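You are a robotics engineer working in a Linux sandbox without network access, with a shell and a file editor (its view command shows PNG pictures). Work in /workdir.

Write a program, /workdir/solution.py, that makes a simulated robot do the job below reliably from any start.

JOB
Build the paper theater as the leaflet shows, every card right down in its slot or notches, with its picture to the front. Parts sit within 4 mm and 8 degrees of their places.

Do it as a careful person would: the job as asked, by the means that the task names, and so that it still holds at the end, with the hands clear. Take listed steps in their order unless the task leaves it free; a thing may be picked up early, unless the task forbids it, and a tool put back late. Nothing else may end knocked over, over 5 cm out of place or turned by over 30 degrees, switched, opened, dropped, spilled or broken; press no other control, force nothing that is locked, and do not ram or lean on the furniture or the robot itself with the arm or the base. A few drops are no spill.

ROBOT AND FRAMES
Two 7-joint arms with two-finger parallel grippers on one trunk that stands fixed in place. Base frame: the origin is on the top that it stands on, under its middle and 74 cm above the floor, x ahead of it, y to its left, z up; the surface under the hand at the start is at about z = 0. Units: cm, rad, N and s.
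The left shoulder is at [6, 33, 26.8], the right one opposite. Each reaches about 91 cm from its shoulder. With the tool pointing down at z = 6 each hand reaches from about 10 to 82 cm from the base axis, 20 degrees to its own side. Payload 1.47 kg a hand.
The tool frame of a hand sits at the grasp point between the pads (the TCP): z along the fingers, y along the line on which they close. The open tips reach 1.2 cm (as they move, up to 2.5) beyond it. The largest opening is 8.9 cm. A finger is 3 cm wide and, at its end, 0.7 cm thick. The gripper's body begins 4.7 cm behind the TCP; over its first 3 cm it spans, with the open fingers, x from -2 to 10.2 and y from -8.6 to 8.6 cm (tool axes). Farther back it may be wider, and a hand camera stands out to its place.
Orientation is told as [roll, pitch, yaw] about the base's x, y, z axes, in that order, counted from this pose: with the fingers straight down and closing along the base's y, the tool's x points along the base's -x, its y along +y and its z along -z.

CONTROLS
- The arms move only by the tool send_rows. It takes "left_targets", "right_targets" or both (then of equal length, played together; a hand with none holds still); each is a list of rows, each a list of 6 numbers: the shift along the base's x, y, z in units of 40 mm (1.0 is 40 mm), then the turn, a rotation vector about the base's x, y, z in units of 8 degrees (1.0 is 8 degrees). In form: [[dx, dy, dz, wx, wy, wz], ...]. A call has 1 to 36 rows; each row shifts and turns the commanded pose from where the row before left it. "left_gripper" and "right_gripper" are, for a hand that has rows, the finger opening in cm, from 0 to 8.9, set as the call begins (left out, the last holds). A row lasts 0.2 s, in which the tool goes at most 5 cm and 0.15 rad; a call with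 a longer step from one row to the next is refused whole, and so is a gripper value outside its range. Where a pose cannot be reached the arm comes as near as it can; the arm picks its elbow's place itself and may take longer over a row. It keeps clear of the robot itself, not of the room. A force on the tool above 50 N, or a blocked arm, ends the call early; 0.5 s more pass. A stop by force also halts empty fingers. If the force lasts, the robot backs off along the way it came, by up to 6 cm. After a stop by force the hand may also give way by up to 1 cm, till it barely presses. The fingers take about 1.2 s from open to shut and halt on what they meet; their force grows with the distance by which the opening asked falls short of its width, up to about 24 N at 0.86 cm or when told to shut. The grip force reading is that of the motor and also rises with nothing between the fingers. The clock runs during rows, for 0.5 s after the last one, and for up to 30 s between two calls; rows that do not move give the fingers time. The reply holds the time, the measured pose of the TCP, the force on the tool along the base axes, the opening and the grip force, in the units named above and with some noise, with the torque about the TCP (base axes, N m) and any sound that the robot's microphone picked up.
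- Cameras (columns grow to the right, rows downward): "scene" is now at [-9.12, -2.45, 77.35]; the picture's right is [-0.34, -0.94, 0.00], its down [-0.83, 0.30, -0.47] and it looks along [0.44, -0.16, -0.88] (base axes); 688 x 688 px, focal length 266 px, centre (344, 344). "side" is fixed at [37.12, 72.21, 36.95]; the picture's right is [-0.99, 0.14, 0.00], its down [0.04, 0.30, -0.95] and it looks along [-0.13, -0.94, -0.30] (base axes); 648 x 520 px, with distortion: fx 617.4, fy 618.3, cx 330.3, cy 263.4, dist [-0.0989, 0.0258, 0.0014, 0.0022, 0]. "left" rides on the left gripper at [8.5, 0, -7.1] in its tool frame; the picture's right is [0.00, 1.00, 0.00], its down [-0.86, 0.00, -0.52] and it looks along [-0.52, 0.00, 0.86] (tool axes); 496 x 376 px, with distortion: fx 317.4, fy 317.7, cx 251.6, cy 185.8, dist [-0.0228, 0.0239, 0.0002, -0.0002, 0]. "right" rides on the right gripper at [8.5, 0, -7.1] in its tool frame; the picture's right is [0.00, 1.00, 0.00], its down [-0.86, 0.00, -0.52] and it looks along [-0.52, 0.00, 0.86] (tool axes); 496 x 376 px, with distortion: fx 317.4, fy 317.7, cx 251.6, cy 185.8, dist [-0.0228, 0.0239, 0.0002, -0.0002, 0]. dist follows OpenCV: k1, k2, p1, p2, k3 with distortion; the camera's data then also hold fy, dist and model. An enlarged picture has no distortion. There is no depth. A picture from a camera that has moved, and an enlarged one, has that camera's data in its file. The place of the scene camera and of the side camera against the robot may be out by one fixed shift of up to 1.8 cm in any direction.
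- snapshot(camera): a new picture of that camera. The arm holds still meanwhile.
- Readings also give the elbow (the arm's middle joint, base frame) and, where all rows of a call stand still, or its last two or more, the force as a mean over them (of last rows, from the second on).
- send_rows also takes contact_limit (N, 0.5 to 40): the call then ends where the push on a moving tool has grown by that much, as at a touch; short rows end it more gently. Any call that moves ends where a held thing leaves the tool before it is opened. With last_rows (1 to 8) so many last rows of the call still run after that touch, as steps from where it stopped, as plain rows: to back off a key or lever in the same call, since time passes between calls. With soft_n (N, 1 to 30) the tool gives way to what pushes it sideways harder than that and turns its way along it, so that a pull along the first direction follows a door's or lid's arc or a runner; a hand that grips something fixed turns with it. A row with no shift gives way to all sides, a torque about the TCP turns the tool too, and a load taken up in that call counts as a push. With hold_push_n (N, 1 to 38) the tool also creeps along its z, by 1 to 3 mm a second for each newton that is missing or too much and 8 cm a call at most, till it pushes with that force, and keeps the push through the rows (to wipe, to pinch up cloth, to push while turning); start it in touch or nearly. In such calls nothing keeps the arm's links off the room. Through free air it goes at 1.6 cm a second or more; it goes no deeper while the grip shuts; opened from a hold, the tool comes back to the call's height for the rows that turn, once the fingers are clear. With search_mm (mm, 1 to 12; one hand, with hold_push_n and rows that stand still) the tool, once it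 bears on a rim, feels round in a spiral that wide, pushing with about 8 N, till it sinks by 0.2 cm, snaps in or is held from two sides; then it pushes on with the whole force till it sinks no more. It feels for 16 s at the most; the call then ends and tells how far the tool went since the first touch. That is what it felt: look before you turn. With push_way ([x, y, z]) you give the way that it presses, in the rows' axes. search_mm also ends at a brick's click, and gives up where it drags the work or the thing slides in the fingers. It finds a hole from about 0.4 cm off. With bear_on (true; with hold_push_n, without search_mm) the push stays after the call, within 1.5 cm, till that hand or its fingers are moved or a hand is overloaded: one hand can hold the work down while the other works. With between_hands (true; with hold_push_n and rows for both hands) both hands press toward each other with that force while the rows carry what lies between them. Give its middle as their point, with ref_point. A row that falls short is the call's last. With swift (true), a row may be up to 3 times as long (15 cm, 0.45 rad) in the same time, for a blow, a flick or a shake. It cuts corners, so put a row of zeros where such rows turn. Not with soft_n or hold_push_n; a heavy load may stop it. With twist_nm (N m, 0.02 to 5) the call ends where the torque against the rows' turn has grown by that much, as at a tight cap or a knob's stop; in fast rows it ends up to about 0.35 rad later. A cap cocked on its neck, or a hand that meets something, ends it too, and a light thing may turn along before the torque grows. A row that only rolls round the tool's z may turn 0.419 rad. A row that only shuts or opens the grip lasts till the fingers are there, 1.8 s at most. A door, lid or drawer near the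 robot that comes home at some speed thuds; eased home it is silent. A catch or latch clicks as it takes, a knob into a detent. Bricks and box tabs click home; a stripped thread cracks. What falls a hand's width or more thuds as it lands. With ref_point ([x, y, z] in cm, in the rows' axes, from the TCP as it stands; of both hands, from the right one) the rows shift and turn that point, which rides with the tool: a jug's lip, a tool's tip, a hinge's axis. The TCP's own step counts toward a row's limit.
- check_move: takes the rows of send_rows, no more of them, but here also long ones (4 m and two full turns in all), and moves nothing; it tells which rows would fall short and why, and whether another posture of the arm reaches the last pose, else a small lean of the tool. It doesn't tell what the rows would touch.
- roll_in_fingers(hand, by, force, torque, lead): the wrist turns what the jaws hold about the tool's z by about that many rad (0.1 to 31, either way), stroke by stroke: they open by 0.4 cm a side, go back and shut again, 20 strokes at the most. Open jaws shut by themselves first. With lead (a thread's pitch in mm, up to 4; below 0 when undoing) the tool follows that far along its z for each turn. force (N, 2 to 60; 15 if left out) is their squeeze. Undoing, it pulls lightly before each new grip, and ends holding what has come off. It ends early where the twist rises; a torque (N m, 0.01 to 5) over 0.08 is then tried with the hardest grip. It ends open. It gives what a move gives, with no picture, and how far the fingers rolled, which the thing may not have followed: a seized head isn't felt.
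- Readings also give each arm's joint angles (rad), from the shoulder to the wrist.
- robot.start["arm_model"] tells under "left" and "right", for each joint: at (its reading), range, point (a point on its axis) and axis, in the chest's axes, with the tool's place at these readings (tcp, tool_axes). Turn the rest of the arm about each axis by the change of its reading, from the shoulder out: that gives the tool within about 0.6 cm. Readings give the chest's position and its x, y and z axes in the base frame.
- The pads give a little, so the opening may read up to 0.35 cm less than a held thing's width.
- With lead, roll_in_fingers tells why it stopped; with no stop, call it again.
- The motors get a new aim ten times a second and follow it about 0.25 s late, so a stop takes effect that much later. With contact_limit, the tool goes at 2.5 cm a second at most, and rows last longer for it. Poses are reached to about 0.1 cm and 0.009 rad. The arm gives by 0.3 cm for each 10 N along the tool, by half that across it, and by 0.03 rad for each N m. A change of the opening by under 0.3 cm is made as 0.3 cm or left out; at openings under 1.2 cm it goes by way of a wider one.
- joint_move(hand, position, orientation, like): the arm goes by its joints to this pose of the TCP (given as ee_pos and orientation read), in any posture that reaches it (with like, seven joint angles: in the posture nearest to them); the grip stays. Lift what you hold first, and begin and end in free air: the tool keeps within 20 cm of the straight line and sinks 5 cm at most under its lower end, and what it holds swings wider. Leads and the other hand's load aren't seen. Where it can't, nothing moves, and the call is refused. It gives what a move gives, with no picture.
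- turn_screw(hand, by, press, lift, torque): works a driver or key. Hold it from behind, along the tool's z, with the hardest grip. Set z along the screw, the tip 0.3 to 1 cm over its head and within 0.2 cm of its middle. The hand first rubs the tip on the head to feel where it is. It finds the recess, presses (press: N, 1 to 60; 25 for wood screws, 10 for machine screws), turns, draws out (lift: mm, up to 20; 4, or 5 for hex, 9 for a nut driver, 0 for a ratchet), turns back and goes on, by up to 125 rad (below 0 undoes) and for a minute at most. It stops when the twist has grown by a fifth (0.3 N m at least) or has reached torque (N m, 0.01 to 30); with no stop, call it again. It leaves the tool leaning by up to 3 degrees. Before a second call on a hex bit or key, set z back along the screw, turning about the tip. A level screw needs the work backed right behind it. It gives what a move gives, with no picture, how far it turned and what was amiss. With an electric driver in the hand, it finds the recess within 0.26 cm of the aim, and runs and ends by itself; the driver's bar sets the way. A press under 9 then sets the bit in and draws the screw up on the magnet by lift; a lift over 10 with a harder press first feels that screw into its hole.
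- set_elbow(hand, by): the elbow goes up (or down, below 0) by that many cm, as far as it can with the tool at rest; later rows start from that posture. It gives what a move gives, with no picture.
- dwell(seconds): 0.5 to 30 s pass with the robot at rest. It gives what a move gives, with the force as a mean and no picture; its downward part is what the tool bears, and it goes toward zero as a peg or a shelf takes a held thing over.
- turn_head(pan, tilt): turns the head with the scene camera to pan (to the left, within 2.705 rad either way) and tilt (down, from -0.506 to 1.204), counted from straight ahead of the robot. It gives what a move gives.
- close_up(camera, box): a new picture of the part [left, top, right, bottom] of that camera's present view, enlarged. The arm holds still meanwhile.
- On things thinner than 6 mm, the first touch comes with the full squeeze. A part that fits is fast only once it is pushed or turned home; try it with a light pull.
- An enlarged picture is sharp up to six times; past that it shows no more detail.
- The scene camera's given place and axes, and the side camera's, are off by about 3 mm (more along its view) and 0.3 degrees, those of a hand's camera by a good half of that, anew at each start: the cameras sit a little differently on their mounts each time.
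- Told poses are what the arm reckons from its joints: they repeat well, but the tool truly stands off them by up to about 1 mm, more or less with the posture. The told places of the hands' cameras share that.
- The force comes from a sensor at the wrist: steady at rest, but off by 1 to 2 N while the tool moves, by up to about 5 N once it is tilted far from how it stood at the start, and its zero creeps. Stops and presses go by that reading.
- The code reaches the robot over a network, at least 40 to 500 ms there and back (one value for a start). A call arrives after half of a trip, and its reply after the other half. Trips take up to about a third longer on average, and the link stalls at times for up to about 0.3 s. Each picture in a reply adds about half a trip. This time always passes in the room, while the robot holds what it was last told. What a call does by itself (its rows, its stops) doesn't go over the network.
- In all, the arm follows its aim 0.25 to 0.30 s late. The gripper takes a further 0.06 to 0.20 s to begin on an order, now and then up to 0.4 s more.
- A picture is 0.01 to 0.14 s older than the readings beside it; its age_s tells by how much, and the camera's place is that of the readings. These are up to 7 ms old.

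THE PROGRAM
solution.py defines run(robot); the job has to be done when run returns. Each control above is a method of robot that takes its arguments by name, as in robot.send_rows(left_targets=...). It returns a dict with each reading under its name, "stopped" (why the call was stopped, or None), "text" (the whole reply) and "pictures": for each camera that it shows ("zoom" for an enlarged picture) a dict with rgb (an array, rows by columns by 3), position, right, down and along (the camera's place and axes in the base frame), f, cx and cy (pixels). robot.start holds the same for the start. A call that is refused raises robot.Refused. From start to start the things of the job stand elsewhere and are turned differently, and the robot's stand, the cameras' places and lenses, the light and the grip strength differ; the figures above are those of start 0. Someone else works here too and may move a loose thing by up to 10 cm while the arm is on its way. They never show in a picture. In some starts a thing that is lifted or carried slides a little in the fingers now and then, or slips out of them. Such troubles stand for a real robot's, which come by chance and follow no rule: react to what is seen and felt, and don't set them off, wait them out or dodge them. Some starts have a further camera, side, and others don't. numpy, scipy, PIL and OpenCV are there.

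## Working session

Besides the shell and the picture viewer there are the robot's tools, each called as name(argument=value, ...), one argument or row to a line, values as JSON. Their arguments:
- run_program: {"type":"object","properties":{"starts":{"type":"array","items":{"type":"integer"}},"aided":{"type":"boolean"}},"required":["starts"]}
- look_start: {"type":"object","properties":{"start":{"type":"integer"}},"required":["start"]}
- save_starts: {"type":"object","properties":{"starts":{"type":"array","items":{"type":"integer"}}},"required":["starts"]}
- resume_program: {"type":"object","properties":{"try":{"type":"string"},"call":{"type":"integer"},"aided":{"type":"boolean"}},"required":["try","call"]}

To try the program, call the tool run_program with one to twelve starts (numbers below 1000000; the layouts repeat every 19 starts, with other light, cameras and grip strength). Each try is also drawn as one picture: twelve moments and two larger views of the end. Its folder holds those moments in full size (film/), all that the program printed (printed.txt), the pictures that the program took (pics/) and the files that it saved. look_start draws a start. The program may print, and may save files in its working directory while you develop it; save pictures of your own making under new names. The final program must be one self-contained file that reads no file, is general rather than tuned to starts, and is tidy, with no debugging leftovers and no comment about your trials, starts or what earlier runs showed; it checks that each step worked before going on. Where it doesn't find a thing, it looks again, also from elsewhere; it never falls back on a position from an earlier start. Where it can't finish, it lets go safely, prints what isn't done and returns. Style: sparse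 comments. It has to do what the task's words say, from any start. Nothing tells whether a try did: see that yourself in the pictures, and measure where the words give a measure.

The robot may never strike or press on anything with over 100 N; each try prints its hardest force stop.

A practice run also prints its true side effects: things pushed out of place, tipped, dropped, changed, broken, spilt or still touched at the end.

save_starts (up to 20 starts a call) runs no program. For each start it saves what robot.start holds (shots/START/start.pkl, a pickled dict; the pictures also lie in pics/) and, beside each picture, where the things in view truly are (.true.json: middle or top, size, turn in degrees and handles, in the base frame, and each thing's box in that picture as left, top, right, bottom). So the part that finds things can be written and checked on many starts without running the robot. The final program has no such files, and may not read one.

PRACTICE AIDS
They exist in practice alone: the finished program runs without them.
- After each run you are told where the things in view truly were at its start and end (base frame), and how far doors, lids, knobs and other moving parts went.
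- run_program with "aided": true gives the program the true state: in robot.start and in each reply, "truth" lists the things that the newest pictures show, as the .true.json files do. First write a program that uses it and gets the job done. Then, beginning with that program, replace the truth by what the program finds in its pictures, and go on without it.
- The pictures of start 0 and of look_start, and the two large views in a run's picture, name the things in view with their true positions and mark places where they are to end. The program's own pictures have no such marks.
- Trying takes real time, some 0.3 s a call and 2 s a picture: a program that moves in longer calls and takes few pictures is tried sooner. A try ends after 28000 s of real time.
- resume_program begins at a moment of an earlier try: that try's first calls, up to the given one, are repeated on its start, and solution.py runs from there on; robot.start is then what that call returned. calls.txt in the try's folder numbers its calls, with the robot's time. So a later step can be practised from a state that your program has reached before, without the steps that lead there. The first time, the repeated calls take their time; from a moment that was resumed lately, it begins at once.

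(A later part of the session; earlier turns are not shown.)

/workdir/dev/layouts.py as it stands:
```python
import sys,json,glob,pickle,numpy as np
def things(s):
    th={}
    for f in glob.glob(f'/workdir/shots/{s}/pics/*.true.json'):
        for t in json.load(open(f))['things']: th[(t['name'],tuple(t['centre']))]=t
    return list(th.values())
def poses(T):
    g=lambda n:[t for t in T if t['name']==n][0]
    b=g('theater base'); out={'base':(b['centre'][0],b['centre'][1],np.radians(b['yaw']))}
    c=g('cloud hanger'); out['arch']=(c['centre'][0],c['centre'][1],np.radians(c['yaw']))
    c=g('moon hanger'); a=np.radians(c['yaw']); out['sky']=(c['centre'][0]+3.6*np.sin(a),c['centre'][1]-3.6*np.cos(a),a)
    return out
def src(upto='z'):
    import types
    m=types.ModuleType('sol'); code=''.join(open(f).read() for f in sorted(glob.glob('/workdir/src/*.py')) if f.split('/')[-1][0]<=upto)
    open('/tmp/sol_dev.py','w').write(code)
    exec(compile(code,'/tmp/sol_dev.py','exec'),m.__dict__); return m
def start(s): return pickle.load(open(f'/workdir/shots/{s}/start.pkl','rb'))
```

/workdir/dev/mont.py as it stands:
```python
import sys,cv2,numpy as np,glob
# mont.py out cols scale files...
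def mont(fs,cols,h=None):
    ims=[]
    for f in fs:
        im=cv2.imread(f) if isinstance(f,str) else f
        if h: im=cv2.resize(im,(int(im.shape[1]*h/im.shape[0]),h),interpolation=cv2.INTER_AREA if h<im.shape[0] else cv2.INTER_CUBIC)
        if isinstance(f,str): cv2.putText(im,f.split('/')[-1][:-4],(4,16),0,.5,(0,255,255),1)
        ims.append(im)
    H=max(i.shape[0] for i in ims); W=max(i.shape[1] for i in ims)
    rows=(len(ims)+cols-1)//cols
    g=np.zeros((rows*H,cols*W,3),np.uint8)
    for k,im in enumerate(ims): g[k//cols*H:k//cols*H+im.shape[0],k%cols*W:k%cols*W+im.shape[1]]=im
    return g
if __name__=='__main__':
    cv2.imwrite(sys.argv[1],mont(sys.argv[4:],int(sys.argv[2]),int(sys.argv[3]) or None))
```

View /workdir/start0/pics/000_scene.png

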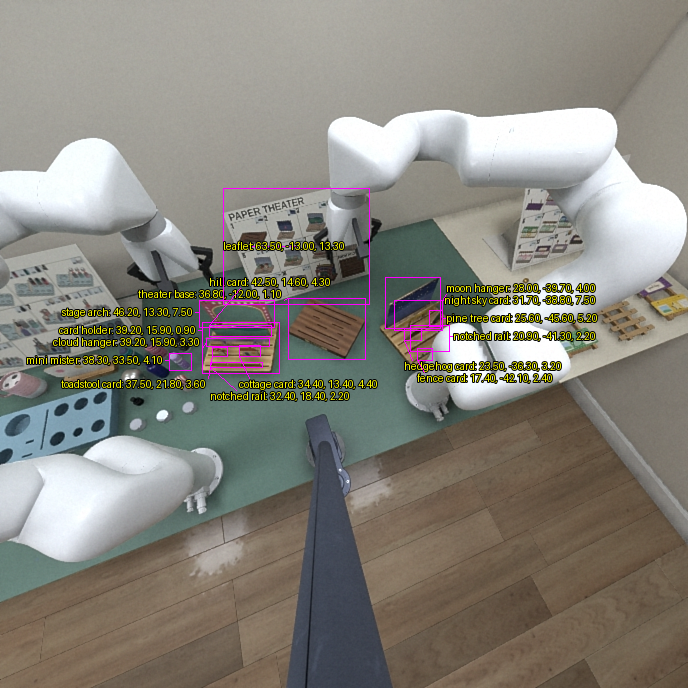

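```bash
cd /workdir && export OMP_NUM_THREADS=1 OPENBLAS_NUM_THREADS=1 && python3 -c "
import sys; sys.path.insert(0,'dev')
from layouts import *
import cv2
from mont import mont
ims=[]
for s in range(19):
    st=start(s)
    im=st['pictures']['scene']['rgb'][:,:,::-1].copy()
    cv2.putText(im,str(s),(10,40),0,1.2,(0,255,255),2)
    ims.append(im[60:520])
    print(s,list(st['pictures'].keys()),st['head pan, tilt'],np.round(st['pictures']['scene']['position'],1),round(st['pictures']['scene']['f']),st['left_ee_pos'],st['right_ee_pos'],st['chest position'])
cv2.imwrite('/tmp/m1.png',mont(ims[:9],3,400)); cv2.imwrite('/tmp/m2.png',mont(ims[9:],3,360))
print(st.keys()); print({k:(v if k!='rgb' else v.shape) for k,v in st['pictures']['left'].items()})
"; cat dev/p2.py; ls runs/004_start11 runs/004_start11/pics
```

```text
0 ['scene', 'right', 'left', 'side'] [-0.342, 1.08] [-9.1 -2.4 77.4] 266 [42.4, 18.52, 28.8] [41.34, -20.83, 26.36] [0.0, 0.01, 26.8]
1 ['scene', 'right', 'left', 'side'] [0.028, 1.096] [-8.8  0.2 77.2] 322 [42.1, 44.41, 27.71] [38.96, -3.99, 30.87] [-0.01, 0.01, 26.8]
2 ['scene', 'right', 'left', 'side'] [-0.066, 1.061] [-8.6 -0.5 77.5] 298 [39.59, 30.45, 32.87] [46.15, -3.4, 34.1] [0.01, -0.01, 26.81]
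3 ['scene', 'right', 'left', 'side'] [0.073, 1.058] [-8.5  0.6 77.5] 267 [40.72, 48.76, 27.04] [45.98, 5.28, 26.62] [-0.02, -0.01, 26.8]
4 ['scene', 'right', 'left', 'side'] [0.065, 1.127] [-9.1  0.4 77. ] 281 [43.44, 47.13, 24.86] [46.12, 3.3, 33.28] [-0.02, 0.03, 26.8]
5 ['scene', 'right', 'left', 'side'] [-0.045, 1.054] [-8.5 -0.4 77.6] 346 [46.85, 43.7, 24.45] [38.38, -7.68, 28.89] [0.01, -0.02, 26.8]
6 ['scene', 'right', 'left', 'side'] [-0.117, 1.07] [-8.7 -0.9 77.4] 272 [37.82, 10.13, 32.06] [42.08, -19.31, 24.59] [-0.01, 0.02, 26.8]
7 ['scene', 'right', 'left', 'side'] [0.005, 1.059] [-8.5  0.  77.5] 333 [40.89, 37.67, 33.3] [39.0, -3.7, 33.04] [-0.0, 0.01, 26.81]
8 ['scene', 'right', 'left', 'side'] [-0.117, 0.993] [-8.1 -0.9 78. ] 351 [38.68, 25.43, 33.79] [45.11, -10.44, 25.36] [-0.0, 0.0, 26.8]
9 ['scene', 'right', 'left', 'side'] [0.005, 1.049] [-8.4  0.  77.6] 357 [43.44, 41.72, 35.19] [46.3, -0.59, 33.4] [0.01, -0.0, 26.82]
10 ['scene', 'right', 'left', 'side'] [0.061, 1.026] [-8.3  0.5 77.8] 342 [34.92, 30.35, 33.51] [38.91, -4.5, 31.59] [0.02, 0.01, 26.79]
11 ['scene', 'right', 'left', 'side'] [-0.037, 0.988] [-8.  -0.3 78.1] 265 [34.34, 18.85, 35.17] [44.41, -13.03, 25.49] [-0.02, -0.01, 26.8]
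12 ['scene', 'right', 'left', 'side'] [-0.037, 1.075] [-8.7 -0.3 77.4] 350 [39.27, 33.77, 28.89] [46.12, -4.25, 25.63] [-0.0, 0.02, 26.8]
13 ['scene', 'right', 'left', 'side'] [0.223, 1.07] [-8.8  1.6 77.4] 287 [36.79, 46.11, 30.83] [46.09, 4.03, 24.89] [-0.0, 0.01, 26.8]
14 ['scene', 'right', 'left', 'side'] [0.014, 1.054] [-8.5  0.1 77.5] 311 [37.8, 36.33, 29.45] [51.94, -5.08, 27.43] [0.0, -0.01, 26.8]
15 ['scene', 'right', 'left', 'side'] [-0.483, 1.072] [-9.5 -3.4 77.4] 344 [46.24, -2.02, 29.37] [6.86, -73.01, 33.9] [0.0, -0.0, 26.79]
16 ['scene', 'right', 'left', 'side'] [-0.045, 1.068] [-8.6 -0.3 77.4] 340 [40.0, 23.35, 26.46] [45.12, -10.4, 27.54] [-0.02, -0.01, 26.81]
17 ['scene', 'right', 'left', 'side'] [0.087, 1.033] [-8.4  0.7 77.7] 329 [39.39, 47.64, 32.89] [46.23, -1.98, 34.0] [0.01, -0.0, 26.8]
18 ['scene', 'right', 'left', 'side'] [-0.145, 1.084] [-8.8 -1.  77.3] 320 [41.69, 20.1, 30.85] [40.9, -21.67, 32.15] [0.0, 0.02, 26.8]
dict_keys(['stopped', 'text', 't', 'left_ee_pos', 'left_orientation', 'left_ft_force', 'left_ft_torque', 'left_opening', 'left_grasp_force', 'left_joint angles', 'left_elbow', 'right_ee_pos', 'right_orientation', 'right_ft_force', 'right_ft_torque', 'right_opening', 'right_grasp_force', 'right_joint angles', 'right_elbow', 'chest position', 'chest axes', 'head pan, tilt', 'pictures', 'arm_model'])
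{'position': array([33.28, 20.19, 37.86]), 'right': array([-1.2e-03,  1.0e+00,  6.0e-04]), 'down': array([8.554e-01, 7.000e-04, 5.180e-01]), 'along': array([ 0.518 ,  0.0012, -0.8554]), 'f': 317.4, 'cx': 251.6, 'cy': 185.8, 'fy': 317.7, 'dist': array([-0.0228,  0.0239,  0.0002, -0.0002,  0.    ]), 'model': 'radial', 'age_s': 0.038, 'rgb': (376, 496, 3)}
def run(robot):
    b=Bot(robot)
    try: go(b,robot)
    finally: b.save()
def frame(t):
    a=D(t['yaw']); return np.array(t['centre']),np.array([np.cos(a),np.sin(a),0]),np.array([-np.sin(a),np.cos(a),0]),a
def go(b,robot):
    T=robot.start['truth']
    base=truth(robot.start,'theater base')[0]; bc,bu,bv,ba=frame(base)
    park={'left':[38,40,32],'right':[38,-42,32]}
    ty={'left':np.pi,'right':0}
    b.move('left',park['left'],toolR(D(90)))
    b.move('right',park['right'],toolR(D(-90)))
    for h,nm in (('left','cloud hanger'),('right','moon hanger')):
        c,u,v,a=frame(truth(robot.start,nm)[0]); c[2]=1.8
        if h=='right': c=c-3.6*v
        p,R=look_pose(c,a+ty[h],30,D(31))
        b.move(h,p,R,hold=3)
        b.zoom(h,[251-140,186-106,251+140,186+106])
        for du in (-55,55):
            for dv in (-55,55):
                b.zoom(h,[251+du-85,186+dv-64,251+du+85,186+dv+64])
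        b.move(h,park[h],toolR(D(90 if h=='left' else -90)))
    sc=b.snap('scene')
    for nm,vv in (('night sky card',6),('stage arch',-6),('hill card',None),('moon hanger',None),('cloud hanger',None),('pine tree card',None),('cottage card',None),('hedgehog card',None),('toadstool card',None),('notched rail',None),('fence card',None)):
        t=truth(robot.start,nm)[0]; c,u,v,a=frame(t)
        h='left' if c[1]>0 else 'right'
        print('==',nm,h)
        top=t['foot_top_z'][1]
        g=c.copy(); g[2]=top+2.45-1.5
        if nm=='hill card': g[2]-=0.7
        if nm=='night sky card' or nm=='stage arch': g=g+0.15*v
        R=toolR(a+ty[h])
        b.move(h,[g[0],g[1],25],R,grip=1.5,hold=3)
        b.move(h,g,R,hold=2,step=2)
        b.snap(h)
        b.move(h,grip=0,hold=5)
        b.move(h,g+[0,0,3],R,step=1)
        b.move(h,[g[0],g[1],33],R)
        show=np.array([38,0,42.])
        Rs=Ry(D(35))@toolR(D(90 if h=='left' else -90))
        b.move(h,show,Rs,hold=3)
        cc=show+Rs[:,2]*(1+t['size'][2]/2)
        x,y=proj(sc,cc); w=sc['f']/60*12.5
        b.zoom('scene',[x-w,y-w,x+w,y+w])
        b.snap(h)
        if vv is None:
            b.move(h,[g[0],g[1],33],R)
            b.move(h,g+[0,0,2],R,hold=2)
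            b.move(h,g,R,step=0.5,contact_limit=6)
        else:
            Rb=toolR(ba+ty[h]); q=bc+vv*bv; q[2]=g[2]+0.4
            b.move(h,[q[0],q[1],33],Rb)
            b.move(h,q+[0,0,2],Rb,hold=2)
            b.move(h,q+[0,0,2],Rb,hold=2)
            b.snap(h)
            b.move(h,q-[0,0,0.5],Rb,step=0.3,contact_limit=6)
        b.move(h,grip=1.5,hold=4)
        p,_=b.pose(h)
        b.move(h,[p[0],p[1],28])
        if vv is not None: b.move(h,park[h])
    b.snap('scene')
runs/004_start11:
calls.txt
film
film.png
log.pkl
pics
printed.txt
solution.py

runs/004_start11/pics:
000_left.json
000_left.png
000_right.json
000_right.png
000_scene.json
000_scene.png
000_side.json
000_side.png
005_zoom.json
005_zoom.png
006_zoom.json
006_zoom.png
007_zoom.json
007_zoom.png
008_zoom.json
008_zoom.png
009_zoom.json
009_zoom.png
013_zoom.json
013_zoom.png
014_zoom.json
014_zoom.png
015_zoom.json
015_zoom.png
016_zoom.json
016_zoom.png
017_zoom.json
017_zoom.png
020_scene.json
020_scene.png
023_right.json
023_right.png
030_zoom.json
030_zoom.png
031_right.json
031_right.png
036_right.json
036_right.png
045_left.json
045_left.png
052_zoom.json
052_zoom.png
053_left.json
053_left.png
058_left.json
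058_left.png
067_left.json
067_left.png
074_zoom.json
074_zoom.png
075_left.json
075_left.png
085_right.json
085_right.png
092_zoom.json
092_zoom.png
093_right.json
093_right.png
103_left.json
103_left.png
109_zoom.json
109_zoom.png
110_left.json
110_left.png
119_right.json
119_right.png
125_zoom.json
125_zoom.png
126_right.json
126_right.png
136_left.json
136_left.png
142_zoom.json
142_zoom.png
143_left.json
143_left.png
152_right.json
152_right.png
158_zoom.json
158_zoom.png
159_right.json
159_right.png
168_left.json
168_left.png
174_zoom.json
174_zoom.png
175_left.json
175_left.png
184_left.json
184_left.png
190_zoom.json
190_zoom.png
191_left.json
191_left.png
200_right.json
200_right.png
205_zoom.json
205_zoom.png
206_right.json
206_right.png
213_scene.json
213_scene.png
```

```bash
cd /workdir && P=runs/004_start11/pics; python3 dev/mont.py /tmp/m3.png 4 376 $P/005_zoom.png $P/013_zoom.png $P/023_right.png $P/031_right.png $P/036_right.png $P/045_left.png $P/058_left.png $P/067_left.png $P/085_right.png $P/119_right.png $P/126_right.png $P/184_left.png; python3 dev/mont.py /tmp/m4.png 4 480 $P/030_zoom.png $P/052_zoom.png $P/074_zoom.png $P/092_zoom.png $P/109_zoom.png $P/125_zoom.png $P/142_zoom.png $P/158_zoom.png $P/174_zoom.png $P/190_zoom.png $P/205_zoom.png $P/213_scene.png; ls runs/003_start8/pics runs/002_start8/pics
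```

```text
runs/002_start8/pics:
000_left.json
000_left.png
000_right.json
000_right.png
000_scene.json
000_scene.png
000_side.json
000_side.png
003_scene.json
003_scene.png
004_zoom.json
004_zoom.png
005_zoom.json
005_zoom.png
006_zoom.json
006_zoom.png
007_zoom.json
007_zoom.png
008_zoom.json
008_zoom.png

runs/003_start8/pics:
000_left.json
000_left.png
000_right.json
000_right.png
000_scene.json
000_scene.png
000_side.json
000_side.png
003_right.json
003_right.png
004_zoom.json
004_zoom.png
005_zoom.json
005_zoom.png
007_zoom.json
007_zoom.png
008_zoom.json
008_zoom.png
009_zoom.json
009_zoom.png
011_right.json
011_right.png
012_zoom.json
012_zoom.png
013_zoom.json
013_zoom.png
014_zoom.json
014_zoom.png
015_zoom.json
015_zoom.png
016_zoom.json
016_zoom.png
019_right.json
019_right.png
020_zoom.json
020_zoom.png
021_zoom.json
021_zoom.png
022_zoom.json
022_zoom.png
023_zoom.json
023_zoom.png
024_zoom.json
024_zoom.png
027_side.json
027_side.png
028_zoom.json
028_zoom.png
029_right.json
029_right.png
031_zoom.json
031_zoom.png
032_right.json
032_right.png
035_zoom.json
035_zoom.png
```

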